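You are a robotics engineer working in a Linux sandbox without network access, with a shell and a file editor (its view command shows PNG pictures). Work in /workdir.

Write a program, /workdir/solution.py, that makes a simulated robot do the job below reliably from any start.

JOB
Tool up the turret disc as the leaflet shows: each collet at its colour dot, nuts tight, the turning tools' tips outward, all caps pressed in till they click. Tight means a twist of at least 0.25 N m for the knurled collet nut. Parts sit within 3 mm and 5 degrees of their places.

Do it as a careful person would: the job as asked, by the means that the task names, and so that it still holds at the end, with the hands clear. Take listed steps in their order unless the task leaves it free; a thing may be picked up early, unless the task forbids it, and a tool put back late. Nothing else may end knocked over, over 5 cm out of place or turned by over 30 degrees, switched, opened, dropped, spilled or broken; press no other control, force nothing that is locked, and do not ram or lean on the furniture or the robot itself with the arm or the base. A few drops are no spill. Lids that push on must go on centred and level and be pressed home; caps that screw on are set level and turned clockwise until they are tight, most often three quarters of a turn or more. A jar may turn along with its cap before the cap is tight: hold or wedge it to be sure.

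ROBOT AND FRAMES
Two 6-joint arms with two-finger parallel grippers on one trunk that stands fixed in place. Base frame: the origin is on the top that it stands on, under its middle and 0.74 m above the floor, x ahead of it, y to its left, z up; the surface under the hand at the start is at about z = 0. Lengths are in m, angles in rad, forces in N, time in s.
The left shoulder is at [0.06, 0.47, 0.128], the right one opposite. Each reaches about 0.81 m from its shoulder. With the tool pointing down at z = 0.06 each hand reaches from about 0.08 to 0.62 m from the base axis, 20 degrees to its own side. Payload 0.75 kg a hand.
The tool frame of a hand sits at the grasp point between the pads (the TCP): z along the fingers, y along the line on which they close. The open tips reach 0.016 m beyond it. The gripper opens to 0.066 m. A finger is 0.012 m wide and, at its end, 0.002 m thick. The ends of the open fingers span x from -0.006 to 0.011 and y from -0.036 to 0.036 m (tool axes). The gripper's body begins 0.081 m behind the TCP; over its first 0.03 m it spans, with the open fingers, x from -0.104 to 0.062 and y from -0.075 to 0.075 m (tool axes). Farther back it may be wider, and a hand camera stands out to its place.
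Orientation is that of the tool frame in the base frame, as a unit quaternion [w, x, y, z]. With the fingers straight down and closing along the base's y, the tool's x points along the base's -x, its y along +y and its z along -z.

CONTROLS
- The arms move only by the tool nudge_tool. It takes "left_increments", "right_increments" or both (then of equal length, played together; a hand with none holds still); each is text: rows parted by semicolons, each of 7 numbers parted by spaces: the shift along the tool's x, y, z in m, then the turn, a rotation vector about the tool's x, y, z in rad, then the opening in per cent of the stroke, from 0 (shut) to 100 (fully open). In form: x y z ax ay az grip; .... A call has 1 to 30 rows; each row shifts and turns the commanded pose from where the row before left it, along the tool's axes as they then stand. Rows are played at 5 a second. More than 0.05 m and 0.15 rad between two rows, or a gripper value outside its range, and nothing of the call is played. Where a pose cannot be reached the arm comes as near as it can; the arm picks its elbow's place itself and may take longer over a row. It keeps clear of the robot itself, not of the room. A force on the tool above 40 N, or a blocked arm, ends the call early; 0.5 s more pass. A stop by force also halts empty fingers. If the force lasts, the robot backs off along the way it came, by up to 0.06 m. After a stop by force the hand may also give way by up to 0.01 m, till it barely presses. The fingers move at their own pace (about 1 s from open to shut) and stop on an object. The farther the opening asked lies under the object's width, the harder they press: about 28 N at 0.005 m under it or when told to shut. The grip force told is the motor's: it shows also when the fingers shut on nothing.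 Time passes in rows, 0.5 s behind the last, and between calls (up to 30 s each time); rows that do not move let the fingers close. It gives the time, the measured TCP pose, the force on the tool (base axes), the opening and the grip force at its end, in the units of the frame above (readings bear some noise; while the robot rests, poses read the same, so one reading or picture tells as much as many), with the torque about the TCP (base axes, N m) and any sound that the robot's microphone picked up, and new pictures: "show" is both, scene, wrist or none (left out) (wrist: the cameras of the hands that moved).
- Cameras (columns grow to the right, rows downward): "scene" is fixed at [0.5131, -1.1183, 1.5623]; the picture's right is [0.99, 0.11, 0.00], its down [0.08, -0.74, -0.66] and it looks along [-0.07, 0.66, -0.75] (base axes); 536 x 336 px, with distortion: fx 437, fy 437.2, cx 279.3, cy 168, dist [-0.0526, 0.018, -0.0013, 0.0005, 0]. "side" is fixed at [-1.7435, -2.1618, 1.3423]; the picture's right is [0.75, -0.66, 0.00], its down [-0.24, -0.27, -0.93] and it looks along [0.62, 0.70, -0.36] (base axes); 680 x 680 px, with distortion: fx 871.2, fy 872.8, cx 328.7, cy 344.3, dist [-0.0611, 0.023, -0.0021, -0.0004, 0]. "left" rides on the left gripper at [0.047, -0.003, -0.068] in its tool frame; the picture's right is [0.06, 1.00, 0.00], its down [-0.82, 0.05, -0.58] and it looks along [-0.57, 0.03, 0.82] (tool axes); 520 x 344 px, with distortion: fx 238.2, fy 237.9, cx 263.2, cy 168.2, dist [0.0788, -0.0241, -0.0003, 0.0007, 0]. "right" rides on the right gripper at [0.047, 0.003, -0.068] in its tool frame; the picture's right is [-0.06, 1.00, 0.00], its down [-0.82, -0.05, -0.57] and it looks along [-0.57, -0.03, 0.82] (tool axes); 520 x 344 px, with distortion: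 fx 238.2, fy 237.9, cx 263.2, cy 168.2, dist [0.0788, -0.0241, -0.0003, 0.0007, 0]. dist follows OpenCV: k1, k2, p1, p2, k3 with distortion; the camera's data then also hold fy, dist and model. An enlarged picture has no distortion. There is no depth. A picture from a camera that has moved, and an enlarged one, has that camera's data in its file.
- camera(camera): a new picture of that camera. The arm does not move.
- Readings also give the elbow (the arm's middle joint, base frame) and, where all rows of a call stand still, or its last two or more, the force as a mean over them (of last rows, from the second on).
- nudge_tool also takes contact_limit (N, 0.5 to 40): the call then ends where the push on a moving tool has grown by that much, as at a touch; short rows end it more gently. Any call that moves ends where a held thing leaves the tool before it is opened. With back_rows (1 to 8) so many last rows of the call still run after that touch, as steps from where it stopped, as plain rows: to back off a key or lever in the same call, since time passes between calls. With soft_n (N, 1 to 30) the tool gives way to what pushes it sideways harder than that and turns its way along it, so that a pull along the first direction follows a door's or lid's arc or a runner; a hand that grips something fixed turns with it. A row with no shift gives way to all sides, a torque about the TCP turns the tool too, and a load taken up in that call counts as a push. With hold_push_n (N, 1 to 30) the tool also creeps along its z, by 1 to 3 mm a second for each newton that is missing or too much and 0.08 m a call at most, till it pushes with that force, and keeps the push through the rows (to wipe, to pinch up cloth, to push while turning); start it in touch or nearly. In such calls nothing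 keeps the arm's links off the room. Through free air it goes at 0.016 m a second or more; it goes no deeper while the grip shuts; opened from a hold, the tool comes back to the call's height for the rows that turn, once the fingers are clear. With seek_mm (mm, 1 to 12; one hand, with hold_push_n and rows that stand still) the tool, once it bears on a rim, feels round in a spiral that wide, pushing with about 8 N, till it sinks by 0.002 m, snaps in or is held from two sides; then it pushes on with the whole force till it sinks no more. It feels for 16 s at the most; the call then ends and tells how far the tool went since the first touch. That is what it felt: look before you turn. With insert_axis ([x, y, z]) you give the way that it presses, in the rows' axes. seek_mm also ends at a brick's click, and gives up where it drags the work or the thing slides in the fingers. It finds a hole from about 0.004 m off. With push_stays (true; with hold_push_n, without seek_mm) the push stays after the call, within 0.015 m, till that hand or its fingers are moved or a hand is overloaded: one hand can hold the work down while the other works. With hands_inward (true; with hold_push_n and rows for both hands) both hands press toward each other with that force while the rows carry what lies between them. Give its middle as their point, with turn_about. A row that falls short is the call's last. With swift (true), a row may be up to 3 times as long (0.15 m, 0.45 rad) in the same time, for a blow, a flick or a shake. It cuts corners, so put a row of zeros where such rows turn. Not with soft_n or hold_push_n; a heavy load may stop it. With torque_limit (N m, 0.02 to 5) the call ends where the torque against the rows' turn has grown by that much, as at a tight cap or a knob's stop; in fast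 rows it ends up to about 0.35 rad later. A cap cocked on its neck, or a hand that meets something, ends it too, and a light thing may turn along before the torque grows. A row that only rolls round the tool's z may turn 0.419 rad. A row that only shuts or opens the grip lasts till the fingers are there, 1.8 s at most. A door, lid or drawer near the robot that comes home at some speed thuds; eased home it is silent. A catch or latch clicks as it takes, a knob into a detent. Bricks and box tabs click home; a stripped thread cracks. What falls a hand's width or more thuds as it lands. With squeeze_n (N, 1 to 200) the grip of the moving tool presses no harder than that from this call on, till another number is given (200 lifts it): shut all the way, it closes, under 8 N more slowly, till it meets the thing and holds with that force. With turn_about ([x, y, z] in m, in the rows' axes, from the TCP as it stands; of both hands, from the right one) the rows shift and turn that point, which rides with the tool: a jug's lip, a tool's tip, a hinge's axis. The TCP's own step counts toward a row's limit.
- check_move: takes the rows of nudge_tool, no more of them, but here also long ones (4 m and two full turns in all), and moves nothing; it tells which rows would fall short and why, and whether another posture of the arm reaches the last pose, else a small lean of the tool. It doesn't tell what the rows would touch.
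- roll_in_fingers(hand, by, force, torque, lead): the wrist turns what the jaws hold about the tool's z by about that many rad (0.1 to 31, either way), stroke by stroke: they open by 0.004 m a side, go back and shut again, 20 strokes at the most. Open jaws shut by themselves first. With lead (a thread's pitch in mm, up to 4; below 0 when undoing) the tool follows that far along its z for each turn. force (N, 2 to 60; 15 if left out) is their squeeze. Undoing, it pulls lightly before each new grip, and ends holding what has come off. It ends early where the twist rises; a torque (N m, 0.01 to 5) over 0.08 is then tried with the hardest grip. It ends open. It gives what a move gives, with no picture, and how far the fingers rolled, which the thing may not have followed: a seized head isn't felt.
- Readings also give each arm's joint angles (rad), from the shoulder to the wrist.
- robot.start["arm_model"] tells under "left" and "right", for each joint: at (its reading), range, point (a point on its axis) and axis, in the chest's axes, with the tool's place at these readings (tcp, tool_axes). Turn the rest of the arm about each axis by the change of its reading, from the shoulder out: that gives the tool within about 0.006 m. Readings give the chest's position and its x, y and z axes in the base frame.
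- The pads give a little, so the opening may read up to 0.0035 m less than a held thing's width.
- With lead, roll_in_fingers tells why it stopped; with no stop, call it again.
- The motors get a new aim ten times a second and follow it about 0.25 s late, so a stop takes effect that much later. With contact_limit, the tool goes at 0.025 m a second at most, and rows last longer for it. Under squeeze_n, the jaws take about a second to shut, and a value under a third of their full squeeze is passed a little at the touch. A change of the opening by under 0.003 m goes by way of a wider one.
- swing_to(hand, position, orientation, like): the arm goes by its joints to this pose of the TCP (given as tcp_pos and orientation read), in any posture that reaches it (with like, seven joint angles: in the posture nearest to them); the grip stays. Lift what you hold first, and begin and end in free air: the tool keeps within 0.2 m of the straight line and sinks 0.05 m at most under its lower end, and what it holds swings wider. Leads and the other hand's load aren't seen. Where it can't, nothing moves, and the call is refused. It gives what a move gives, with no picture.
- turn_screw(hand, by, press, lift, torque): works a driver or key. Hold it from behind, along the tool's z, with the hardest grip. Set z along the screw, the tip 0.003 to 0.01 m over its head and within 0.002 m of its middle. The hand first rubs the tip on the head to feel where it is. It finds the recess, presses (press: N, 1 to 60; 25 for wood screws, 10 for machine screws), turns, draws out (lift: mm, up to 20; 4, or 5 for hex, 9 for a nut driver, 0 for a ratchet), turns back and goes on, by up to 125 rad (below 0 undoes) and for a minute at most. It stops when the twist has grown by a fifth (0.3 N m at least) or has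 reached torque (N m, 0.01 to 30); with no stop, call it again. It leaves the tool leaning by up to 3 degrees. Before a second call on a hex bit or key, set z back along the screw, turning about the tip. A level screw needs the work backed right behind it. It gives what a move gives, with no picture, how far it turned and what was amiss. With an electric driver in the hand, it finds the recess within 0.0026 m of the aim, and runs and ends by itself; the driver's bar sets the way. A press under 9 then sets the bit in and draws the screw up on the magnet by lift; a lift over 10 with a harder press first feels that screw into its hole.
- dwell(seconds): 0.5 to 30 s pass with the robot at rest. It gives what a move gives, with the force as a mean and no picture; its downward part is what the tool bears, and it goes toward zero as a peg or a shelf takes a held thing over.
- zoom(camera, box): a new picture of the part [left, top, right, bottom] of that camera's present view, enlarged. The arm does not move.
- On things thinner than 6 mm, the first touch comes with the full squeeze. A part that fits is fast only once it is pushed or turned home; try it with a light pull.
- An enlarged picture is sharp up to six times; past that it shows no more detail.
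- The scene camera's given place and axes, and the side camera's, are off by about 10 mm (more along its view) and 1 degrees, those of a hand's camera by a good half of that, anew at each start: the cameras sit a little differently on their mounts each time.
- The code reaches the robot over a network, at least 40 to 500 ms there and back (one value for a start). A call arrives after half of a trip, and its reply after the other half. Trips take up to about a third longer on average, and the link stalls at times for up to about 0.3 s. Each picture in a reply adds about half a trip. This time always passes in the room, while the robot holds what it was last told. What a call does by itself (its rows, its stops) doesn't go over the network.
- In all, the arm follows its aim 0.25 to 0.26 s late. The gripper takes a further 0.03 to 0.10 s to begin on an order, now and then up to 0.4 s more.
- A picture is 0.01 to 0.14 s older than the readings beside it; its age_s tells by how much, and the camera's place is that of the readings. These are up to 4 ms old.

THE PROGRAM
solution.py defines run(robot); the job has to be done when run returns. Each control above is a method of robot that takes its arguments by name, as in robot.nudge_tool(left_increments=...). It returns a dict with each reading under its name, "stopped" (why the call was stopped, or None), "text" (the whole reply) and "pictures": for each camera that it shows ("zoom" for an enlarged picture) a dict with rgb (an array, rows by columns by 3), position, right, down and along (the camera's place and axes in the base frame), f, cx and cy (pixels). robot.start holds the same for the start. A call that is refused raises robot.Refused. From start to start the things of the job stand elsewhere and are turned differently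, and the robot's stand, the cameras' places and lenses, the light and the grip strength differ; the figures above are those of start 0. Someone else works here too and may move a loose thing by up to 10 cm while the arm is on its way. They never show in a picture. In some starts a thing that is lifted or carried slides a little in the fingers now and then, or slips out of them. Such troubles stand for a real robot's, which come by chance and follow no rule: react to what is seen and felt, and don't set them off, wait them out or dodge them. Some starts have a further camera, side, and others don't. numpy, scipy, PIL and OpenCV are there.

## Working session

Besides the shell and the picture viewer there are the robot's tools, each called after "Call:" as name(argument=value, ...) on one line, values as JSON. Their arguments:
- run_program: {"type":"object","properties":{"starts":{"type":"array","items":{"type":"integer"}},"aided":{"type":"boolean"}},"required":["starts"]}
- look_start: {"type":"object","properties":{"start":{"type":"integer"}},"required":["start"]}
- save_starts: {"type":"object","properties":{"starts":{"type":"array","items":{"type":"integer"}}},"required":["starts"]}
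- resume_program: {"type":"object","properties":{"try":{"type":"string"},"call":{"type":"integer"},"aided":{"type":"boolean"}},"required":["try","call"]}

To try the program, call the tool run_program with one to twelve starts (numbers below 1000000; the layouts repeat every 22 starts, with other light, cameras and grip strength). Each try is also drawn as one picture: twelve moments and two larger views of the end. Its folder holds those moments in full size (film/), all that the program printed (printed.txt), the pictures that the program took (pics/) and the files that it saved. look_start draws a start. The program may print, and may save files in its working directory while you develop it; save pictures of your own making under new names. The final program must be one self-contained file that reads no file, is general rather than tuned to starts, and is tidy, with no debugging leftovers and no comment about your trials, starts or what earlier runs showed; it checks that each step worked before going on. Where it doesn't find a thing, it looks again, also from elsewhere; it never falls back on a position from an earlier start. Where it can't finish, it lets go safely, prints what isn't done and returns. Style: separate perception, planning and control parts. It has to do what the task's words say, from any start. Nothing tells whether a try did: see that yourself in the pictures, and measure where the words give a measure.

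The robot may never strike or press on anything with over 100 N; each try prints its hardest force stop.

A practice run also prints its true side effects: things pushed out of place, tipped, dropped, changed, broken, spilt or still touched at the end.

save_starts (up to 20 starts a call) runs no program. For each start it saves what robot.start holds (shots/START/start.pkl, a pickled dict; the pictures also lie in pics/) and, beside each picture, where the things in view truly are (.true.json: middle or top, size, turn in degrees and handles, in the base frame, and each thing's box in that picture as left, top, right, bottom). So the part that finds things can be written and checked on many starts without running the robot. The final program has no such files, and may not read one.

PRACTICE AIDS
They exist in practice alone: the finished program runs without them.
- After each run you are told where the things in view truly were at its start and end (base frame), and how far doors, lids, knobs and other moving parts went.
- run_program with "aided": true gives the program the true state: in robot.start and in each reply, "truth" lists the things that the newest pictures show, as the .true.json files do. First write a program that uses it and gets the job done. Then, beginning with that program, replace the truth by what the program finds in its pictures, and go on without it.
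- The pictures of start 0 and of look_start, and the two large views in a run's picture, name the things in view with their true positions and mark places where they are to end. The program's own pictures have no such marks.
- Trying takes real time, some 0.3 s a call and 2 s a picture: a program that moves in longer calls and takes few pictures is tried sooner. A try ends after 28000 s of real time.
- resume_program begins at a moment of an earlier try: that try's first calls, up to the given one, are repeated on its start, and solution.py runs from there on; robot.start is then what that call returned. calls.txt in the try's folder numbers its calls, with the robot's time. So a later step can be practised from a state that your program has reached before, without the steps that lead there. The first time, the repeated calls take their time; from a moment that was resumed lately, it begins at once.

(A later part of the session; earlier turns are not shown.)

```bash
cd /workdir && cat src/d_catalogue.py tmp/devlog.py tmp/e8.py
```

```text
# =============================================================================
# The job's things (sizes in millimetres, each part from its foot up)
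# =============================================================================

HUB_HEIGHT = 8.5
DISC_LEVEL = 59.8
COLLET_STATIONS = {"red": 2, "yellow": 4, "green": 7}


def station(number, radius=101.7, height=0.0):
    """A station's place on the disc's face, with x pointing outward."""
    return turn(UP, (number - 1) * 45 * DEG) @ shift(radius * MM, 0, height * MM)


def dot(colour):
    return station(COLLET_STATIONS[colour], 46, HUB_HEIGHT)


def disc_shape():
    shape = Shape(4.0).in_colour("grey").prism(regular(8, 133.2), -40, 0, foot=0)
    shape.prism(regular(8, 78), 0, HUB_HEIGHT, foot=0).circle(21, HUB_HEIGHT)
    shape.spacing = 2.5
    for number in range(1, 9):
        shape.circle(10.2, 0, station(number)[:2, 3] / MM)
    for colour in COLLET_STATIONS:
        shape.circle(8.6, HUB_HEIGHT, dot(colour)[:2, 3] / MM, weight=2)
    return shape


def plate_shape():
    shape = Shape(4.0).in_colour("white").prism(rectangle(78.6, 118.9), -36.5, 0, foot=0.3)
    for centre in itertools.product((-42.1, 42.1), (-82.2, 0, 82.2)):
        shape.circle(10.5, 0, centre)
    return shape


def leaflet_shape():
    shape, face = Shape(8.0).in_colour("white"), (-260, 0, 143)
    corners = np.array([(0, -210, 0), (0, 210, 0), (143, 210, 260), (143, -210, 260)])
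    for a, b in zip(corners, np.roll(corners, -1, axis=0)):
        shape.line(a, b, face, face)
    return shape.solid([*corners, (195, -210, 0), (195, 210, 0)])


def mast_shape():
    shape = Shape(6.0).in_colour("grey").lathe([(52, 0), (52, 45)]).in_colour("black").lathe([(45, 45), (34, 115)])
    return shape.solid([(x + back, y, z) for back, z, size in ((0, 100, 22), (-190, 700, 60)) for x, y in regular(8, size)])


def arm_base_shape():
    shape = Shape(5.0).in_colour("black").prism(regular(8, 100), 0, 8).lathe([(66, 8), (63, 80)])
    return shape.lathe([(52, 80), (45, 150)]).box((-185, -60), (-55, 55), (0, 62))


PAD_X = 3.0 * MM
TIP_Z = 16.0 * MM
PAD = shift(PAD_X, 0, TIP_Z - 5 * MM)


@lru_cache(maxsize=None)
def finger_shape(gap):
    """Both fingers in the tool's frame; the edges are those that the camera sees of open ones."""
    shape = Shape(2.0).in_colour("black")
    tip = [(8.1, 0, 16), (8.1, 1.7, 16), (-1.7, 0, 16), (-1.7, 1.7, 16)]
    middle = [(18.9, 3, -29), (18.9, 15.2, -29), (-9.5, 0, -29), (-9.5, 14, -29)]
    root = [(26, 4, -68), (26, 21, -68), (-16, 0, -68), (-16, 21, -68)]
    for side in (1, -1):
        a, b, c = ((np.array(ring) + (0, gap / 2, 0)) * (1, side, 1) for ring in (tip, middle, root))
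        shape.line(a[1], b[1], -UP, -UP).line(a[2], b[2], -UP, -UP)
        shape.line(a[0], a[2], -UP, -UP, 4).line(a[0], a[1], -UP, -UP, 4)
        shape.solid([*a, *b]).solid([*b, *c])
    return shape


@lru_cache(maxsize=None)
def hand_shape(gap):
    """The room that the whole hand takes, a little more than it looks."""
    shape = Shape(5.0).box((-26, 33), (-79, 79), (-109, -66)).box((20, 66), (-22, 22), (-100, -61))
    shape.box((-119, -50), (-31, 31), (-146, -84)).box((-60, 39), (-39, 39), (-235, -95))
    shape.spacing = 2.0
    rings = [((8.1, -2), 1.7, 16), ((22, -25), 27, -45), ((26, -26), 30, -68)]
    for side in (1, -1):
        shape.solid([(x, side * (gap / 2 + y), z) for xs, thickness, z in rings for x in xs for y in (0, thickness)])
    return shape


def cap_shape(colour, stem, neck, head, top, bevel):
    shape = Shape(2.0).in_colour(colour).lathe([(stem, 0), (stem, neck)])
    return shape.lathe([(head, neck), (head, top - bevel), (head - bevel, top)])


def holder_shape(colour):
    shape = Shape(2.5).lathe([(9, 0), (9, 32)], weight=0.5)
    return shape.in_colour(colour).prism(rectangle(23, 23, 2.5), 32, 50)


def collet_shape(colour, mouth):
    shape = Shape(1.5).lathe([(9.5, 0), (12.5, 23.8)], weight=0.5)
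    return shape.in_colour(colour).lathe([(12.5, 23.8), (12.5, 33.2), (11.55, 35)]).circle(mouth, 35)


def drill_shape(colour, radius, length, point):
    shape = Shape(2.0).in_colour(colour).lathe([(radius, 0), (radius, length - point)])
    return shape.solid([(x, y, length - point) for x, y in regular(8, radius * 0.9)] + [(0, 0, length)])


def nut_shape():
    shape = Shape(2.0).in_colour("black").lathe([(20.5, 0), (20.5, 25.1), (19.7, 26)])
    return shape.circle(9.2, 26).circle(16, 0, faces=((0, -1), (0, -1)))


def turning_tool_shape(colour, insert):
    shape = Shape(1.5).in_colour(colour).box((-6, 6), (-6, 6), (0, 66)).box((0, 13.5), (-6, 6), (54, 66))
    corners = np.array([(-6, 0, 0), (6, 0, 0), (6, 0, 54), (13.5, 0, 54), (13.5, 0, 66), (-6, 0, 66)])
    faces, side = [-UP, X_AXIS, -UP, X_AXIS, UP, -X_AXIS], 6 * Y_AXIS
    for i, (a, b) in enumerate(zip(corners, np.roll(corners, -1, axis=0))):
        shape.line(a + side, b + side, faces[i], side).line(a - side, b - side, faces[i], -side)
        shape.line(a - side, a + side, faces[i - 1], faces[i])
    return shape.in_colour("gold").prism(insert, 66, 70).circle(1.9, 70, (11.7, 0), weight=0.5)


class Band(NamedTuple):
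    """A stretch of a part's axis that the fingers can take: round, or flat on `sides` sides."""
    bottom: float
    top: float
    width: float
    sides: int = 0
    cost: float = 0.0


class Kind:
    """A sort of thing.

    symmetry is how often it looks the same in a turn about its axis (0: always).
    rests lists the (tilt, spin) in degrees at which it can lie on a level surface.
    """

    def __init__(self, name, shape, colour, symmetry, rests=((0, 0),), bands=(), level=None):
        self.name, self.shape, self.colour, self.symmetry, self.bands = name, shape, colour, symmetry, bands
        self.rests = []
        for tilt, spin in rests:
            tipped = turn(Y_AXIS, tilt * DEG) @ turn(UP, spin * DEG)
            x, y, _ = apply(tipped, shape.middle)
            height = -apply(tipped, shape.corners)[:, 2].min() if level is None else level
            self.rests.append(shift(-x, -y, height) @ tipped)
        self.level = self.rests[0][2, 3]
        self.stands = np.ptp(shape.corners[shape.corners[:, 2] < MM, 0]) > 15 * MM or len(rests) == 1
        self.free_rests = self.rests if self.stands else self.rests[1:]

    def twins(self, frame, round_count=24):
        """The poses that look the same as the given one."""
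        count = self.symmetry or round_count
        return np.array([frame @ turn(UP, 2 * math.pi * k / count) for k in range(count)])

    def headings(self, rest, step):
        """The turns about the vertical that give different looks to a resting pose."""
        upright = abs(rest[2, 2]) > 0.99
        if upright and not self.symmetry:
            return [0.0]
        return np.arange(0, 2 * math.pi / (self.symmetry if upright else 1) - 1e-6, step)


def tilts(*angles):
    return [(angle, 0) for angle in angles]


DISC = Kind("disc", disc_shape(), "grey", 1, level=DISC_LEVEL * MM)
PLATE = Kind("plate", plate_shape(), "white", 2)
RACK = Kind("rack", Shape(3.0).in_colour("white").prism(rectangle(60.1, 117.9), -29, 0, foot=0.3), "white", 2)
LEAFLET = Kind("leaflet", leaflet_shape(), "white", 1)
MAST = Kind("mast", mast_shape(), "black", 1)
ARM_BASE = Kind("arm base", arm_base_shape(), "black", 1)

BLUE_CAP = Kind("blue cap", cap_shape("blue", 8.8, 13.5, 16, 24.1, 1.55), "blue", 0,
                tilts(0, 62.6, 90, 180), [Band(13.5, 22.5, 32), Band(0, 13.5, 18, cost=1)])
ORANGE_CAP = Kind("orange cap", cap_shape("orange", 19.9, 10.4, 26, 22.8, 2.1), "orange", 0,
                  tilts(0, 60, 90, 180), [Band(10.4, 21, 52), Band(0, 10.4, 39.8, cost=1)])
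CAPS = (BLUE_CAP, ORANGE_CAP)
FLANGE, SHANK = Band(32, 50, 46, 4), Band(0, 32, 18, cost=3)
COLLET_HOLDER = Kind("collet holder", holder_shape("steel").lathe([(16, 50), (16, 73), (15.1, 74)]).circle(13, 74),
                     "steel", 4,
                     tilts(0, 66.4, 90, 108, 180), [FLANGE, Band(50, 73, 32, cost=1.5), SHANK])
TURNING_HOLDER = Kind("turning holder", holder_shape("black").prism(rectangle(16, 16), 50, 74).outline(rectangle(7.2, 7.2), 74),
                      "black", 4, tilts(0, 66.4, 90, 106, 180), [FLANGE, Band(50, 74, 32, 4), SHANK])
COLLETS = {colour: Kind(colour + " collet", collet_shape(colour, mouth), colour, 0, tilts(0, 86, 180),
                        [Band(22, 34, 25), Band(0, 20, 22.5, cost=2)])
           for colour, mouth in (("red", 5.2), ("yellow", 6.2), ("green", 7.2))}
SPOT_DRILL = Kind("spot drill", drill_shape("gold", 4, 66, 4), "gold", 0, tilts(0, 90), [Band(0, 62, 8)])
TWIST_DRILL = Kind("twist drill", drill_shape("black", 5, 76, 3), "black", 0, tilts(0, 90), [Band(0, 73, 10)])
REAMER = Kind("reamer", drill_shape("steel", 6, 74, 1), "steel", 0, tilts(0, 90), [Band(0, 73, 12)])
NUT = Kind("nut", nut_shape(), "black", 0, tilts(0, 90, 180), [Band(0, 25, 41.5)])
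NUT_OPENING = 54
NUT_LEAD = 1.7
TOOL_RESTS = [(0, 0), (90, 90), (90, -90), (90, 180), (76, 0)]
TOOL_BANDS = [Band(0, 65, 12, 4)]
FACING_TOOL = Kind("facing tool", turning_tool_shape("black", [(23.1, 0), (12, 5.7), (1.9, 0), (12, -5.7)]), "black", 1,
                   TOOL_RESTS, TOOL_BANDS)
THREADING_TOOL = Kind("threading tool", turning_tool_shape("steel", [(21.5, 0), (7.2, 5.9), (7.2, -5.9)]), "steel", 1,
                      TOOL_RESTS, TOOL_BANDS)

# The rack has one row of holes for the collets and one for the tools: where a thing's foot is in each.
RACK_ROWS = [(tuple(COLLETS.values()), [shift(-33 * MM, y * MM, -9 * MM) for y in (-75, 0, 75)]),
             ((SPOT_DRILL, TWIST_DRILL, REAMER, FACING_TOOL, THREADING_TOOL),
              [shift(32.5 * MM, y * MM, -25 * MM) for y in (-96, -48, 0, 48, 96)])]
RACKED = [kind for row, _ in RACK_ROWS for kind in row]


class Step(NamedTuple):
    """One part's fitting: its station (0: the middle), and its foot's height above the disc there.

    entry is how far it is let in, and proud how much of that is left when its own weight has done its part;
    over is how far before that it is already passing round something.
    """
    kind: Kind
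    number: int
    height: float
    entry: float
    proud: float = 0.0
    seat: Kind = DISC
    over: float = 0.0

    @property
    def place(self):
        return station(self.number, height=self.height) if self.number else shift(z=self.height * MM)

    def __str__(self):
        return f"the {self.kind.name} " + (f"at station {self.number}" if self.number else "in the middle")


DRILLS = {"green": REAMER, "yellow": TWIST_DRILL, "red": SPOT_DRILL}
STEPS = ([Step(ORANGE_CAP, 0, 0, 8.5, 2)]
         + [Step(BLUE_CAP, number, -11, 11, 2) for number in (3, 6, 8)]
         + [Step(COLLET_HOLDER, number, -32, 32) for number in (4, 2, 7)]
         + [Step(TURNING_HOLDER, number, -32, 32) for number in (5, 1)]
         + [Step(COLLETS[colour], COLLET_STATIONS[colour], 18.4, 24, 0, COLLET_HOLDER) for colour in COLLETS]
         + [Step(DRILLS[colour], COLLET_STATIONS[colour], 18, 35.4, 0, COLLETS[colour]) for colour in COLLETS]
         + [Step(NUT, number, 31, 17, 5.5, COLLET_HOLDER, 49) for number in (7, 4, 2)]
         + [Step(FACING_TOOL, 1, 18, 24, 0, TURNING_HOLDER), Step(THREADING_TOOL, 5, 18, 24, 0, TURNING_HOLDER)])
PARTS = [step.kind for step in STEPS]
import pickle, time, traceback, base64, zlib, os
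np.set_printoptions(precision=1, suppress=True, linewidth=200)
LOG=[]; CALLS=[0]; STATES={}; START={}
KINDS={k.name:k for k in [DISC,PLATE,RACK,LEAFLET,MAST,ARM_BASE,*PARTS]}
_call=Link.call
def _logged(self, control, **a):
    r=_call(self, control, **a); CALLS[0]+=1
    LOG.append((CALLS[0],control,a,{k:v for k,v in r.items() if k!='pictures'},{k:{n:x for n,x in p.items() if n!='rgb'} for k,p in r.get('pictures',{}).items()}))
    return r
Link.call=_logged
FITS=[]
def checkpoint(crew,tag=''):
    th=crew.world.things
    STATES[CALLS[0]]=dict(tag=tag,things=[(t.kind.name,{k:(th.index(v) if isinstance(v,Thing) else v) for k,v in vars(t).items() if k not in('kind','shape')}) for t in th],on_table=crew.world.on_table.copy(),
       arms=[dict(errors=a.chain.errors.copy(),gains=a.chain.camera_gains,lead=a.command.copy(),opening=a.opening,held=th.index(a.held) if a.held else None,grip=a.grip,grasp=a.grasp and tuple(a.grasp._replace(family=()))) for a in crew.arms],reply={k:v for k,v in crew.link.reply.items() if k!='pictures'})
def savelog(name='log.pkl'): open('dev.txt','w').write('\n'.join(DEV)+'\n'); pickle.dump(dict(start=START,log=LOG,states=STATES,fits=FITS),open(name,'wb'))
class _Start:
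    def __init__(s,start): s.start=start
def make_crew(robot):
    if 'RESUME' not in globals():
        START.update(robot.start); START['pictures']={k:dict(p,rgb=np.zeros_like(p['rgb'])) for k,p in robot.start['pictures'].items() if k in('left','right')}
        return Crew(robot),False
    start,n,S=pickle.loads(zlib.decompress(base64.b64decode(RESUME))); START.update(start); CALLS[0]=n
    crew=Crew(_Start(start)); crew.link.robot=robot; crew.link.reply={**start,**S['reply'],**robot.start}; crew.lowest=TRAVEL_HEIGHT
    crew.world.things=th=[Thing(KINDS[n],d['frame']) for n,d in S['things']]; crew.world.on_table=S['on_table']
    for t,(n,d) in zip(th,S['things']):
        vars(t).update(d)
    for a,d in zip(crew.arms,S['arms']):
        a.chain.errors=d['errors']; a.chain.camera_gains=d['gains']; a.chain.calibrated=True; a.lens.relocate(); a.command=d['lead']; a.opening=d['opening']; a.grip=d['grip']; a.grasp=d.get('grasp') and Grasp(*d['grasp']); a.held=None if d['held'] is None else th[d['held']]
    return crew,True
def note(view,things,tag):
    im=view.rgb[:,:,::-1].copy()
    for k,(shape,F) in enumerate(things):
        _,px,_,_=outline_in(view,shape,inverse(view.frame)@F)
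        for u,v in px: cv2.circle(im,(int(round(u)),int(round(v))),0,[(0,0,255),(0,255,255),(255,0,255)][k%3],-1)
    cv2.imwrite('n%04d_%s.png'%(CALLS[0],tag),im)
def said(r): return ' / '.join(l for l in r['text'].split('\n') if not l.startswith(('left_','right_','chest','t:','left joints','right joints')))

def mm(v): return np.round(np.asarray(v)/MM,1)
def tw(T): v=untwist(T); return np.r_[v[:3]/MM,v[3:]/DEG].round(1)
DEV=[]
def say(*a):
    DEV.append(' '.join(map(str,('[%d]'%CALLS[0],*a))))
def desc(h):
    if h.chain is None: return '-'
    G=h.grasp.frame; return '%s p%d h%.0f w%d c%.1f o%d'%(h.chain.side[0],angle_between(G[:3,2],-UP)/DEG*(1 if G[2,0]>=0 else -1),apply(G,(PAD_X,0,TIP_Z))[2]*1000,h.grasp.width,h.cost,h.opening)
def hook(owner,name):
    def deco(f):
        old=getattr(owner,name) if owner else globals()[name]
        new=lambda *a,**k: f(old,*a,**k)
        if owner: setattr(owner,name,staticmethod(new) if isinstance(vars(owner)[name],staticmethod) else new)
        else: globals()[name]=new
    return deco
@hook(None,'sight_resting')
def _(old,world,view,thing):
    sc,F=old(world,view,thing); note(view,[(thing.shape,F)],'pre'); FITS.append((CALLS[0],'pre',F,thing.kind.name)); say(' pre %.2f'%sc,mm(apply(F,thing.shape.middle)-thing.middle)); return sc,F
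@hook(None,'sight_held')
def _(old,view,tool,shape,grip,*a,**k):
    f=old(view,tool,shape,grip,*a,**k); g=inverse(tool)@f.frame; note(view,[(shape,f.frame)],'held')
    FITS.append((CALLS[0],'held',f.frame)); say(' held %.2f/%d'%(f.support,f.seen),mm(apply(g,shape.middle)-apply(grip,shape.middle)),rotvec(g[:3,:3]@grip[:3,:3].T)/DEG); return f
@hook(None,'sight_fixed')
def _(old,world,view,thing,frame):
    f=old(world,view,thing,frame); note(view,[(thing.shape,f.frame)]+[(t.shape,t.frame) for t in world.things if t.frame[2,3]>.06 and t.kind in PARTS and not t.fitted],'seat')
    say(' seat %s %.2f/%d'%(thing.kind.name,f.support,f.seen),mm(apply(f.frame,thing.shape.middle)-apply(frame,thing.shape.middle))); return f
@hook(None,'sight_offered')
def _(old,view,thing,*a):
    f=old(view,thing,*a); note(view,[(thing.shape,f.frame)],'offer'); say(' offer %.2f/%d'%(f.support,f.seen),mm(apply(f.frame,thing.shape.middle)-thing.middle)); return f
@hook(Handler,'pick')
def _(old,s,thing,hold): say('pick',thing.kind.name,mm(thing.middle),'up %.1f'%thing.frame[2,2],desc(hold)); return old(s,thing,hold)
@hook(Handler,'grab')
def _(old,s,arm,thing,grasp):
    old(s,arm,thing,grasp); say(' grabbed gap %.1f'%arm.gap,tw(inverse(thing.frame@grasp.frame)@arm.tool))
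@hook(Handler,'set_down')
def _(old,s,hold): checkpoint(s.crew,'set'); say('set down',mm(hold.frame[:3,3]),'up %.1f'%hold.frame[2,2],desc(hold)); return old(s,hold)
@hook(Handler,'hand_over')
def _(old,s,a,b): checkpoint(s.crew,'over'); say('hand over',mm(a.frame[:3,3]),desc(a),'|',desc(b)); return old(s,a,b)
@hook(Fitter,'insert')
def _(old,s,hold): checkpoint(s.crew,'ins'); say('insert',s.step,desc(hold)); return old(s,hold)
@hook(Fitter,'tighten')
def _(old,s,nut): checkpoint(s.crew,'screw'); return old(s,nut)
@hook(Job,'do')
def _(old,s,step):
    checkpoint(s.crew,'%s %d'%(step.kind.name,step.number)); savelog(); return old(s,step)
class Abort(BaseException): pass
BUDGET=[1900,12]; TROUBLES=[]; BEGUN=time.time()
import signal
def _alarm(*a): raise Abort('no call for long')
signal.signal(signal.SIGALRM,_alarm); signal.alarm(200)
@hook(Job,'recover')
def _(old,s,trouble):
    TROUBLES.append(trouble); say('TROUBLE',trouble); checkpoint(s.crew,'trouble')
    if len(TROUBLES)>BUDGET[1]: raise Abort()
    return old(s,trouble)
@hook(Link,'call')
def _(old,s,control,**a):
    if len(LOG)>BUDGET[0] or time.time()-BEGUN>2700: raise Abort()
    signal.alarm(200)
    r=old(s,control,**a)
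    if r.get('heard') or r.get('stopped'): say('   ',r.get('heard') or '',(r.get('stopped') or '')[:70])
    return r
TRACE=[]
@hook(Arm,'send')
def _(old,s,*a,**k):
    r=old(s,*a,**k)
    if s.held: TRACE.append((s.held.frame.copy(),s.force[2]))
    return r
@hook(Fitter,'lower')
def _(old,s,arm,probe):
    del TRACE[:]; ok=old(s,arm,probe); T=s.error@s.place; ax=np.array([np.cross(arm.tool[:3,1],UP),arm.tool[:3,1],UP])
    rows=['%.1f,%.1f,%.0f'%tuple(ax@(F-T)[:3,3]/MM)+('(%.0fN)'%l if l>4 else '') for F,l in TRACE if (F-T)[2,3]<(s.step.entry+s.step.over+20)*MM]
    say(' lower',ok,probe,' '.join(rows)); return ok
@hook(Fitter,'sight_seat')
def _(old,s,arm): s.error=old(s,arm); return s.error
@hook(None,'sight_seated')
def _(old,world,views,thing,place,heights):
    f,h=old(world,views,thing,place,heights); note(views[0],[(thing.shape,f.frame)],'done'); FITS.append((CALLS[0],'done',f.frame,thing.kind.name))
    say(' done %.2f/%d h%.1f'%(f.support,f.seen,h),mm(apply(f.frame,thing.shape.middle)-apply(place,thing.shape.middle))[:2],'tilt %.1f'%(angle_between(f.frame[:3,2],UP)/DEG)); return f,h
def zt(arm): return np.array(arm.link.reply[arm.side+'_wrist_torque'])[2]
@hook(Arm,'move')
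def _(old,s,*a,**k):
    h=heading(s.tool); r=old(s,*a,**k)
    if 'torque_limit' in k: say('  stroke %.0f tz %.2f'%(wrap(heading(s.tool)-h)/DEG,zt(s)),s.force,'gap %.1f'%s.gap,mm(s.tool[:3,3]),'%.0f'%r['t'])
    return r
MODE=[0]
@hook(Fitter,'tighten')
def _(old,F,nut):
    crew=F.crew; mode=MODE[0]; MODE[0]+=1
    arm,tools=old(F,nut); say('first stop',len(tools),said(crew.link.reply))
    arm.rest(3); say('rest %.2f'%zt(arm))
    if mode:
        arm.set_opening(NUT_OPENING); arm.rest(2); say('open %.2f'%zt(arm)); arm.move([tools[2],tools[0]],straight=True); say('back %.2f'%zt(arm)); arm.set_opening(0); say('shut %.2f'%zt(arm)); h=heading(arm.tool)
        if mode==1:
            for k in range(14):
                r=arm.send([np.r_[0,0,0,0,0,.05],np.zeros(6)]); say('   cmd %.2f turned %.1f tz %.2f'%(.05*(k+1),wrap(heading(arm.tool)-h)/DEG,zt(arm)),arm.force,'gap %.1f'%arm.gap)
                if abs(zt(arm))>.8: break
        else:
            r=arm.send([np.r_[0,0,0,0,0,.04]]*20,torque_limit=.4); say('   turned %.1f tz %.2f'%(wrap(heading(arm.tool)-h)/DEG,zt(arm)),said(r)); arm.rest(3); say('rest %.2f'%zt(arm))
    arm.relax(); F.handler.let_go(arm,NUT_OPENING); F.inspect(arm,nut,0)
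def run(robot):
    crew,resumed=make_crew(robot); job=Job(crew); W=crew.world
    try:
        if not resumed:
            job.scout.survey(); say('missing',[k.name for k in job.scout.missing(PARTS)],crew.link.reply['t'])
        for step in STEPS[sum(t.fitted for t in W.things):]: job.do(step)
        checkpoint(crew,'end')
        for arm in crew.arms: crew.park(arm)
    except (Exception,Abort): traceback.print_exc()
    savelog(); print('calls',CALLS[0],'troubles',len(TROUBLES))
```

```bash
cd /workdir && cat src/l_grasps.py src/n_routes.py
```

```text
# =============================================================================
# Planning: grasps
# =============================================================================

BACK_OFF = 0.07


class Grasp(NamedTuple):
    """A way to hold a part: the tool's pose in the part's frame, and the width that the fingers meet."""
    frame: np.ndarray
    width: float
    cost: float = 0.0
    family: tuple = ()   # the same for grasps that come from the same direction
    held: bool = False   # whether a hand has the part so just now


class Hold(NamedTuple):
    """An arm's grasp on a part that is at a certain pose, and the opening with which it comes and goes."""
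    cost: float
    chain: Chain = None
    grasp: Grasp = None
    frame: np.ndarray = None
    opening: float = 0.0

    @property
    def tool(self):
        return self.frame @ self.grasp.frame


NO_HOLD = Hold(np.inf)


def cheapest(choices):
    return min(choices, key=lambda choice: choice[0])


def pitched(height, azimuth, pitch, bite):
    """The tool, pitched from a part's axis, with its fingertips `bite` beyond a point on that axis."""
    return (shift(z=height) @ turn(UP, azimuth) @ turn(Y_AXIS, pitch) @ POINTING_DOWN
            @ shift(-PAD_X, 0, bite - TIP_Z))


@lru_cache(maxsize=None)
def grasps_of(kind):
    grasps = []
    pitches = np.union1d(np.arange(-170, 181, 10), (-25, -15, -5, 5, 15, 25))
    for band in kind.bands:
        azimuths = range(0, 360 // (kind.symmetry or 360), 360 // (band.sides or 24))
        heights = np.linspace(band.bottom + 3, band.top - 1, min(10, int((band.top - band.bottom) / 2.5) + 1))
        for height, bite, pitch in itertools.product(heights, (2.5, 6, 10), pitches):
            sine, cosine = abs(math.sin(pitch * DEG)) + 1e-6, math.cos(pitch * DEG)
            ahead, behind = min(bite / (abs(cosine) + 1e-6), 5.5 / sine), min(16, 6.5 / sine)
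            below, above = (ahead, behind) if cosine > 0 else (behind, ahead)
            low, high = max(band.bottom, height - below), min(band.top, height + above)
            if high - low < 5:
                continue
            overhang = abs((low + high) / 2 - kind.shape.middle[2] / MM) * sine
            cost = (band.cost + 2.5 * ramp(high - low, 13, 5) + 0.2 * (pitch < 0) + 0.01 * overhang
                    + sine * ramp(bite, 9, 2.5) * (0.3 if band.sides else 1.2))
            grasps += [Grasp(pitched(height * MM, azimuth * DEG, pitch * DEG, bite * MM), band.width, cost,
                             (band, azimuth, pitch)) for azimuth in azimuths]
    return grasps


def lowest_point(tools, tips_only=False):
    """How low the hand reaches at each of these poses."""
    corners = hand_shape(40).corners
    corners = corners[corners[:, 2] > 0] if tips_only else corners[ConvexHull(corners).vertices]
    return (tools[..., 2, :3] @ corners.T).min(axis=-1) + tools[..., 2, 3]


def crampedness(chain, tools):
    """A cost for fingers in the room round its own base that an arm keeps clear of."""
    costs, near = np.zeros(len(tools)), np.linalg.norm((tools[:, :3, 3] - chain.shoulder)[:, :2], axis=1) < 0.23
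    fingers = hand_shape(56).skin[hand_shape(56).skin[:, 2] > -0.06][::8]
    spots = tools[near, None, :3, 3] + fingers @ tools[near, :3, :3].swapaxes(1, 2)
    gaps = np.maximum(np.linalg.norm((spots - chain.shoulder)[..., :2], axis=-1) - 0.112, spots[..., 2] - 0.08)
    costs[near] = 8 * ramp(gaps.min(axis=1), 0.02, -0.012)
    return costs


SNUGNESS = {}


def snugness(kind, grasp):
    """A cost for a hand that comes near the rest of the part; infinite where the two would meet."""
    key = kind, grasp.frame.tobytes()
    if key not in SNUGNESS and not grasp.held:
        alone, hand = Obstacles([(kind.shape, np.eye(4))], table=False), hand_shape(round(grasp.width) + 3)
        SNUGNESS[key] = next((cost for deeper, cost in ((0, np.inf), (2.5, 0.5))
                              if alone.clearance(hand, grasp.frame @ shift(z=deeper * MM)) < 0.9 * MM), 0.0)
    return 0.0 if grasp.held else SNUGNESS[key]


def way_in(tool):
    return [tool @ shift(z=-back) for back in (0, 0.012, 0.028, 0.048, BACK_OFF)]


def hand_at(opening):
    return [(hand_shape(round(opening)), np.eye(4))]


class Options:
    """How well one arm can use each grasp on a part at each of some places.

    places[p] lists the poses, all alike to look at, that the part may have at place p. rise is how far
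    it travels straight up from there or down to there; floor is the level of what it stands on or in;
    lean is the cost of a tool at 45 degrees, and blind that of a camera that looks past what lies below.
    """

    def __init__(self, chain, obstacles, kind, grasps, places, rise=0.0, floor=0.0, lean=0.4, blind=0.0):
        self.chain, self.obstacles, self.kind, self.grasps = chain, obstacles, kind, grasps
        self.places, self.rise, self.floor = np.array(places), rise, floor
        self.own = np.array([grasp.cost for grasp in grasps])
        self.rough = self.awkwardness(self.places @ np.array([grasp.frame for grasp in grasps])[:, None, None], lean, blind)
        self.bound = self.rough.min(axis=2)
        self.known = {}

    def awkwardness(self, tools, lean, blind):
        costs = np.full(tools.shape[:-2], np.inf)
        downward = (tools[..., 2, 2] < 0.2) & (tools[..., 2, 3] > -TIP_Z)
        downward[downward] = lowest_point(tools[downward], tips_only=True) > self.floor + 1.2 * MM
        downward[downward] = lowest_point(tools[downward]) > 1.2 * MM
        tools = tools[downward]
        ends = [tools, shift(z=self.rise) @ tools, tools @ shift(z=-BACK_OFF * 0.7)]
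        joints = [self.chain.joints_for(end) for end in ends]
        swings = np.max([np.abs(q - joints[0]).max(axis=-1) for q in joints], axis=0)
        costs[downward] = (np.max([self.chain.strain(end) for end in ends], axis=0) + ramp(swings, 0.45, 0.9)
                           + lean * (np.arccos(np.clip(-tools[:, 2, 2], -1, 1)) / (45 * DEG)) ** 2
                           + blind * ramp(tools[:, 2, :3] @ self.chain.mount[:3, 2], -0.65, -0.3)
                           + self.obstacles.wariness(tools) + crampedness(self.chain, tools) + np.where(swings > 0.9, np.inf, 0))
        return costs

    def best(self, i, place=0):
        """The best hold with grasp i at a place; its cost leaves out the grasp's own."""
        if (i, place) not in self.known:
            grasp, hold = self.grasps[i], NO_HOLD
            costs = self.rough[i, place] + snugness(self.kind, grasp)
            for k in np.argsort(costs):
                if costs[k] >= hold.cost - 0.1:
                    break
                frame = self.places[place, k]
                crowding, opening = self.crowding(frame @ grasp.frame, grasp.width)
                hold = cheapest([hold, Hold(costs[k] + crowding, self.chain, grasp, frame, opening)])
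            self.known[i, place] = hold
        return self.known[i, place]

    def crowding(self, tool, width):
        """The cost of the hand's nearness to other things, and the opening that makes it least."""
        least = self.obstacles.clearance_along(hand_at(width), [tool])
        if least < 1.2 * MM:
            return np.inf, 0
        rising = line(tool, shift(z=self.rise) @ tool, 0.02)[1:]
        least = min(least, self.obstacles.clearance_along(hand_at(width), rising) + 2 * MM)
        costs = []
        for narrowness, more in enumerate((16, 8)):
            opening = min(66, round(width) + more)
            room = min(least, self.obstacles.clearance_along(hand_at(opening), way_in(tool)))
            costs.append((1.5 * ramp(room, 7 * MM, MM) + 0.6 * narrowness if room > 1.2 * MM else np.inf, opening))
            if room >= least:
                break
        return min(costs)


class InHand:
    """The one option for a part that an arm already holds."""

    def __init__(self, chain, kind, grasp):
        self.chain, self.kind, self.grasps = chain, kind, [grasp._replace(cost=0.0)]
        self.own, self.bound = np.zeros(1), np.zeros((1, 1))

    def best(self, i, place=0):
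        return Hold(0.0, self.chain, self.grasps[0])


def best_grasp(stages, place=0, patience=250):
    """The cost of the grasp that serves all the stages best, and its hold at each of them."""
    own = stages[0].own
    bounds = own + sum(stage.bound[:, place] for stage in stages)
    best = (np.inf, [NO_HOLD] * len(stages))
    for count, i in enumerate(np.argsort(bounds)):
        if bounds[i] >= best[0] - 0.015 * count or (count > patience and best[0] < np.inf):
            break
        cost, holds = own[i], []
        for stage in stages:
            if cost < best[0]:
                holds.append(stage.best(i, place))
                cost += holds[-1].cost
        best = cheapest([best, (cost, holds)])
    return best


def best_place(sides, costs, patience=25):
    """The cost of the place that suits all the sides best, each with a grasp of its own, and their holds."""
    bounds = costs + sum((side.own[:, None] + side.bound).min(axis=0) for side in sides)
    best = (np.inf, [NO_HOLD] * len(sides))
    for count, place in enumerate(np.argsort(bounds)[:patience]):
        if bounds[place] >= best[0] - 0.15 * count:
            break
        results = [best_grasp([side], place) for side in sides]
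        best = cheapest([best, (costs[place] + sum(cost for cost, _ in results), [holds[0] for _, holds in results])])
    return best


def shortlist(stage, allowed, count=10):
    """Good grasps from different directions that work at a stage, with its cost added to theirs."""
    bounds = np.where(allowed, stage.own + stage.bound[:, 0], np.inf)
    tries, chosen = Counter(), {}
    for i in np.argsort(bounds):
        grasp = stage.grasps[i]
        if bounds[i] == np.inf or len(chosen) == count or sum(tries.values()) > 150:
            break
        if grasp.family not in chosen and tries[grasp.family] < 8 and snugness(stage.kind, grasp) < np.inf:
            tries[grasp.family] += 1
            if stage.best(i).cost < np.inf:
                chosen[grasp.family] = grasp._replace(cost=grasp.cost + stage.best(i).cost)
    return list(chosen.values())
# =============================================================================
# Planning: how a part gets to its place
# =============================================================================

class Route(NamedTuple):
    """The next leg of a part's way: to its "seat", to the "table", or through the "air" to the taker."""
    cost: float
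    way: str = ""
    start: Hold = NO_HOLD
    end: Hold = NO_HOLD
    taker: Hold = NO_HOLD


NO_ROUTE = Route(np.inf)
HOVER = 28   # how many millimetres above its seat's mouth a part is held while both are looked at


@lru_cache(maxsize=None)
def meeting_places():
    """Poses, above everything on the disc, at which a part may change hands."""
    turns = [turn(UP, yaw * DEG) @ turn(Y_AXIS, tilt * DEG) @ turn(UP, spin * DEG)
             for yaw in range(0, 360, 30) for tilt in range(0, 181, 30) for spin in range(0, 360, 30)]
    return np.array([shift(x, y, 0.22) @ turned for x in (0.24, 0.34) for y in (-0.06, 0.06) for turned in turns])


def free_spots(world, bodies, chains, count=14):
    """Roomy places on the table that the arms reach easily, and what each costs."""
    inside = cv2.erode(world.on_table.astype(np.uint8), np.ones((25, 25)))[::4, ::4] > 0
    spots = world.grid[::4, ::4][inside & (world.grid[::4, ::4, 0] > 0.09)]
    room = np.min([shape.distance_to(apply(inverse(frame), spots + UP * height))
                   for shape, frame in bodies for height in (0.01, 0.04)], axis=0)
    costs = 2 * ramp(room, 0.11, 0.045)
    for chain in chains:
        costs += ramp(np.abs(np.linalg.norm((spots - chain.shoulder)[:, :2], axis=1) - 0.4), 0.05, 0.25)
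    chosen = []
    for i in np.argsort(costs):
        if len(chosen) < count and room[i] > 0.045 and all(np.linalg.norm(spots[i] - spots[k]) > 0.055 for k in chosen):
            chosen.append(i)
    return spots[chosen], costs[chosen]


class Router:
    """Finds the best way for one part to its seat: in one grasp if that is easy, else by a change of grasp."""

    EASY = 5.0
    CHANGE = 3.0

    def __init__(self, world, chains, step, thing, target):
        self.world, self.chains, self.step, self.thing, self.target = world, chains, step, thing, target
        self.kind = step.kind
        self.bodies = world.bodies(thing)
        self.obstacles = Obstacles(self.bodies, setbacks=world.setbacks)

    def options(self, chain, grasps, frames, **details):
        return Options(chain, self.obstacles, self.kind, grasps, [self.kind.twins(frame) for frame in frames], **details)

    def at_seat(self, chain, grasps, short=0.0):
        entry, over = self.step.entry * MM, self.step.over * MM
        return self.options(chain, grasps, [shift(z=short) @ self.target], rise=entry + over + HOVER * MM - short,
                            lean=1.2, blind=2, floor=self.target[2, 3] + entry * (not over))

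    @cached_property
    def seats(self):
        return {chain: self.at_seat(chain, grasps_of(self.kind)) for chain in self.chains}

    @cached_property
    def picks(self):
        floor = self.world.ground(self.thing.middle)
        return [self.options(chain, grasps_of(self.kind), [self.thing.frame], rise=0.04, floor=floor) for chain in self.chains]

    def direct(self, sources):
        """The best route in one grasp. A part that is already held may be left to sink the last of its way."""
        routes = []
        for source in sources:
            seats = [(0, self.seats[source.chain])] if not isinstance(source, InHand) else [
                (extra, self.at_seat(source.chain, source.grasps, short * MM))
                for extra, short in ((0, 3), (3, max(5, 0.4 * self.step.entry)))]
            for extra, seat in seats:
                cost, holds = best_grasp([source, seat])
                routes.append(Route(cost + extra, "seat", *holds))
        return cheapest(routes)

    def indirect(self, sources, best):
        """The best route with a change of grasp, or the given one if that is no worse."""
        upright, *other_rests = self.kind.rests
        searches = [lambda source: self.by_air(source)]
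        if self.kind.stands:
            searches.insert(0, lambda source: self.by_table(source, upright))
        searches += [lambda source, rest=rest: self.by_table(source, rest) for rest in other_rests]
        for count, search in enumerate(searches):
            if best.cost > self.EASY + 4 * count:
                best = cheapest([best] + [search(source) for source in sources])
        return best

    def on_table(self, stage, rest, frames):
        """The options to put down, or take up, the part in a resting pose with a grasp that suits the stage."""
        tools = self.kind.twins(rest) @ np.array([grasp.frame for grasp in stage.grasps])[:, None]
        grasps = shortlist(stage, (lowest_point(tools) > 1.2 * MM).any(axis=1))
        return grasps and self.options(stage.chain, grasps, frames, rise=0.03)

    def by_table(self, source, rest, onward=True):
        """Put the part down; with onward, so that an arm can take it from there straight to its seat."""
        routes = [NO_ROUTE]
        rolls = abs(rest[2, 2]) < 0.9 and not self.kind.symmetry
        for seat in self.seats.values() if onward else [source]:
            if np.isinf(seat.bound).all() or np.isinf(source.bound).all():
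                continue
            spots, costs = free_spots(self.world, self.bodies, {source.chain, seat.chain})
            headings = self.kind.headings(rest, 30 * DEG)
            frames = [shift(*spot) @ turn(UP, angle) @ rest for spot in spots for angle in headings]
            sides = [self.on_table(stage, rest, frames) for stage in ((source, seat) if onward else (source,))]
            if frames and all(sides):
                cost, (end, *_) = best_place(sides, np.repeat(costs, len(headings)))
                if cost < np.inf:
                    routes.append(Route(cost + self.CHANGE + 3 * rolls, "table", self.start_for(source, end), end))
        return cheapest(routes)

    @staticmethod
    def start_for(source, hold):
        return source.best(next(i for i, grasp in enumerate(source.grasps) if grasp.frame is hold.grasp.frame))

    def by_air(self, source):
        """Hand the part to the other arm, in a grasp with which that one can seat it."""
        seat = next(options for chain, options in self.seats.items() if chain is not source.chain)
        gives, takes = (np.flatnonzero(np.isfinite(stage.bound[:, 0])) for stage in (source, seat))
        if not len(gives) or not len(takes):
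            return NO_ROUTE
        spins = self.kind.twins(np.eye(4), 4)
        give_tools = np.array([source.grasps[i].frame for i in gives])
        take_tools = spins[:, None] @ np.array([seat.grasps[i].frame for i in takes])
        give_costs, take_costs = ((stage.own + stage.bound[:, 0])[some] for stage, some in ((source, gives), (seat, takes)))
        pairs = self.nearness(give_tools, take_tools)
        for _ in range(400):
            spin, a, b = np.unravel_index((pairs + give_costs[:, None] + take_costs).argmin(), pairs.shape)
            if np.isinf(pairs[spin, a, b] + give_costs[a] + take_costs[b]):
                break
            start, end = source.best(gives[a]), seat.best(takes[b])
            exact = source.own[gives[a]] + start.cost, seat.own[takes[b]] + end.cost
            if exact != (give_costs[a], take_costs[b]):
                give_costs[a], take_costs[b] = exact
                continue
            route = self.meeting(start, end._replace(grasp=end.grasp._replace(frame=take_tools[spin, b])))
            if route.cost < np.inf:
                return route._replace(cost=route.cost + sum(exact) + pairs[spin, a, b] + self.CHANGE + 1)
            alike = [[stage.grasps[i].family == hold.grasp.family for i in some]
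                     for stage, some, hold in ((source, gives, start), (seat, takes, end))]
            pairs[spin][np.ix_(*alike)] += 0.4
            pairs[spin, a, b] = np.inf
        return NO_ROUTE

    @staticmethod
    def nearness(gives, takes):
        """A rough cost for how near two hands on one part come to each other."""
        pads = [(tools @ (PAD_X, 0, TIP_Z - 5 * MM, 1))[..., 2].astype(np.float32) for tools in (gives, takes)]
        apart = np.abs(pads[0][:, None] - pads[1][:, None])
        facing, crossed = (gives[:, :3, axis].astype(np.float32) @ takes[..., :3, axis].swapaxes(1, 2).astype(np.float32)
                           for axis in (2, 1))
        costs = 2 * ramp(facing, -0.5, 0.1) + 2 * ramp(apart, 0.028, 0.012) * (0.3 + 0.7 * crossed ** 2)
        return np.where((facing > 0.2) | ((apart < 0.013) & (np.abs(crossed) > 0.5)), np.inf, costs)

    def meeting(self, giver, taker):
        """The route by which one hold's hand passes the part to the other's, if they leave each other room."""
        room = ROOMY
        for mover, stayer in ((giver, taker), (taker, giver)):
            still = Obstacles([(hand_shape(round(stayer.grasp.width)), stayer.grasp.frame)], table=False)
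            room = min(room, still.clearance_along(hand_at(mover.grasp.width + 12), way_in(mover.grasp.frame)))
        if room < 4 * MM:
            return NO_ROUTE
        frames = meeting_places() @ shift(*-self.kind.shape.middle)
        sides = [Options(hold.chain, self.obstacles, self.kind, [hold.grasp._replace(cost=0.0)], frames[:, None], lean=0.1)
                 for hold in (giver, taker)]
        wrists = [(frames @ hold.grasp.frame @ (0, 0, -hold.chain.hand, 1))[:, 1] for hold in (giver, taker)]
        apart = (wrists[0] - wrists[1]) * np.sign(giver.chain.shoulder[1])
        cost, holds = best_place(sides, np.where(apart > 0.2, ramp(apart, 0.3, 0.2), np.inf))
        if cost == np.inf:
            return NO_ROUTE
        end, taking = (hold._replace(opening=min(66, hold.grasp.width + 12)) for hold in holds)
        return Route(cost + ramp(room, 10 * MM, 4 * MM), "air", giver, end, taking)

    def aside(self, sources):
        """Put the part down in a roomier place, upright if that can be done."""
        routes = [self.by_table(source, rest, onward=False) for rest in self.kind.free_rests for source in sources]
        return cheapest(routes)

    def anyhow(self, source):
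        """Bring a held part as near to the table as the hand can, whichever way up that leaves it."""
        tool = POINTING_DOWN
        frame = tool @ inverse(source.grasps[0].frame)
        lowest = min(apply(frame, self.kind.shape.corners)[:, 2].min(), lowest_point(tool) - 3 * MM)
        return self.by_table(source, shift(z=-lowest) @ frame, onward=False)
```

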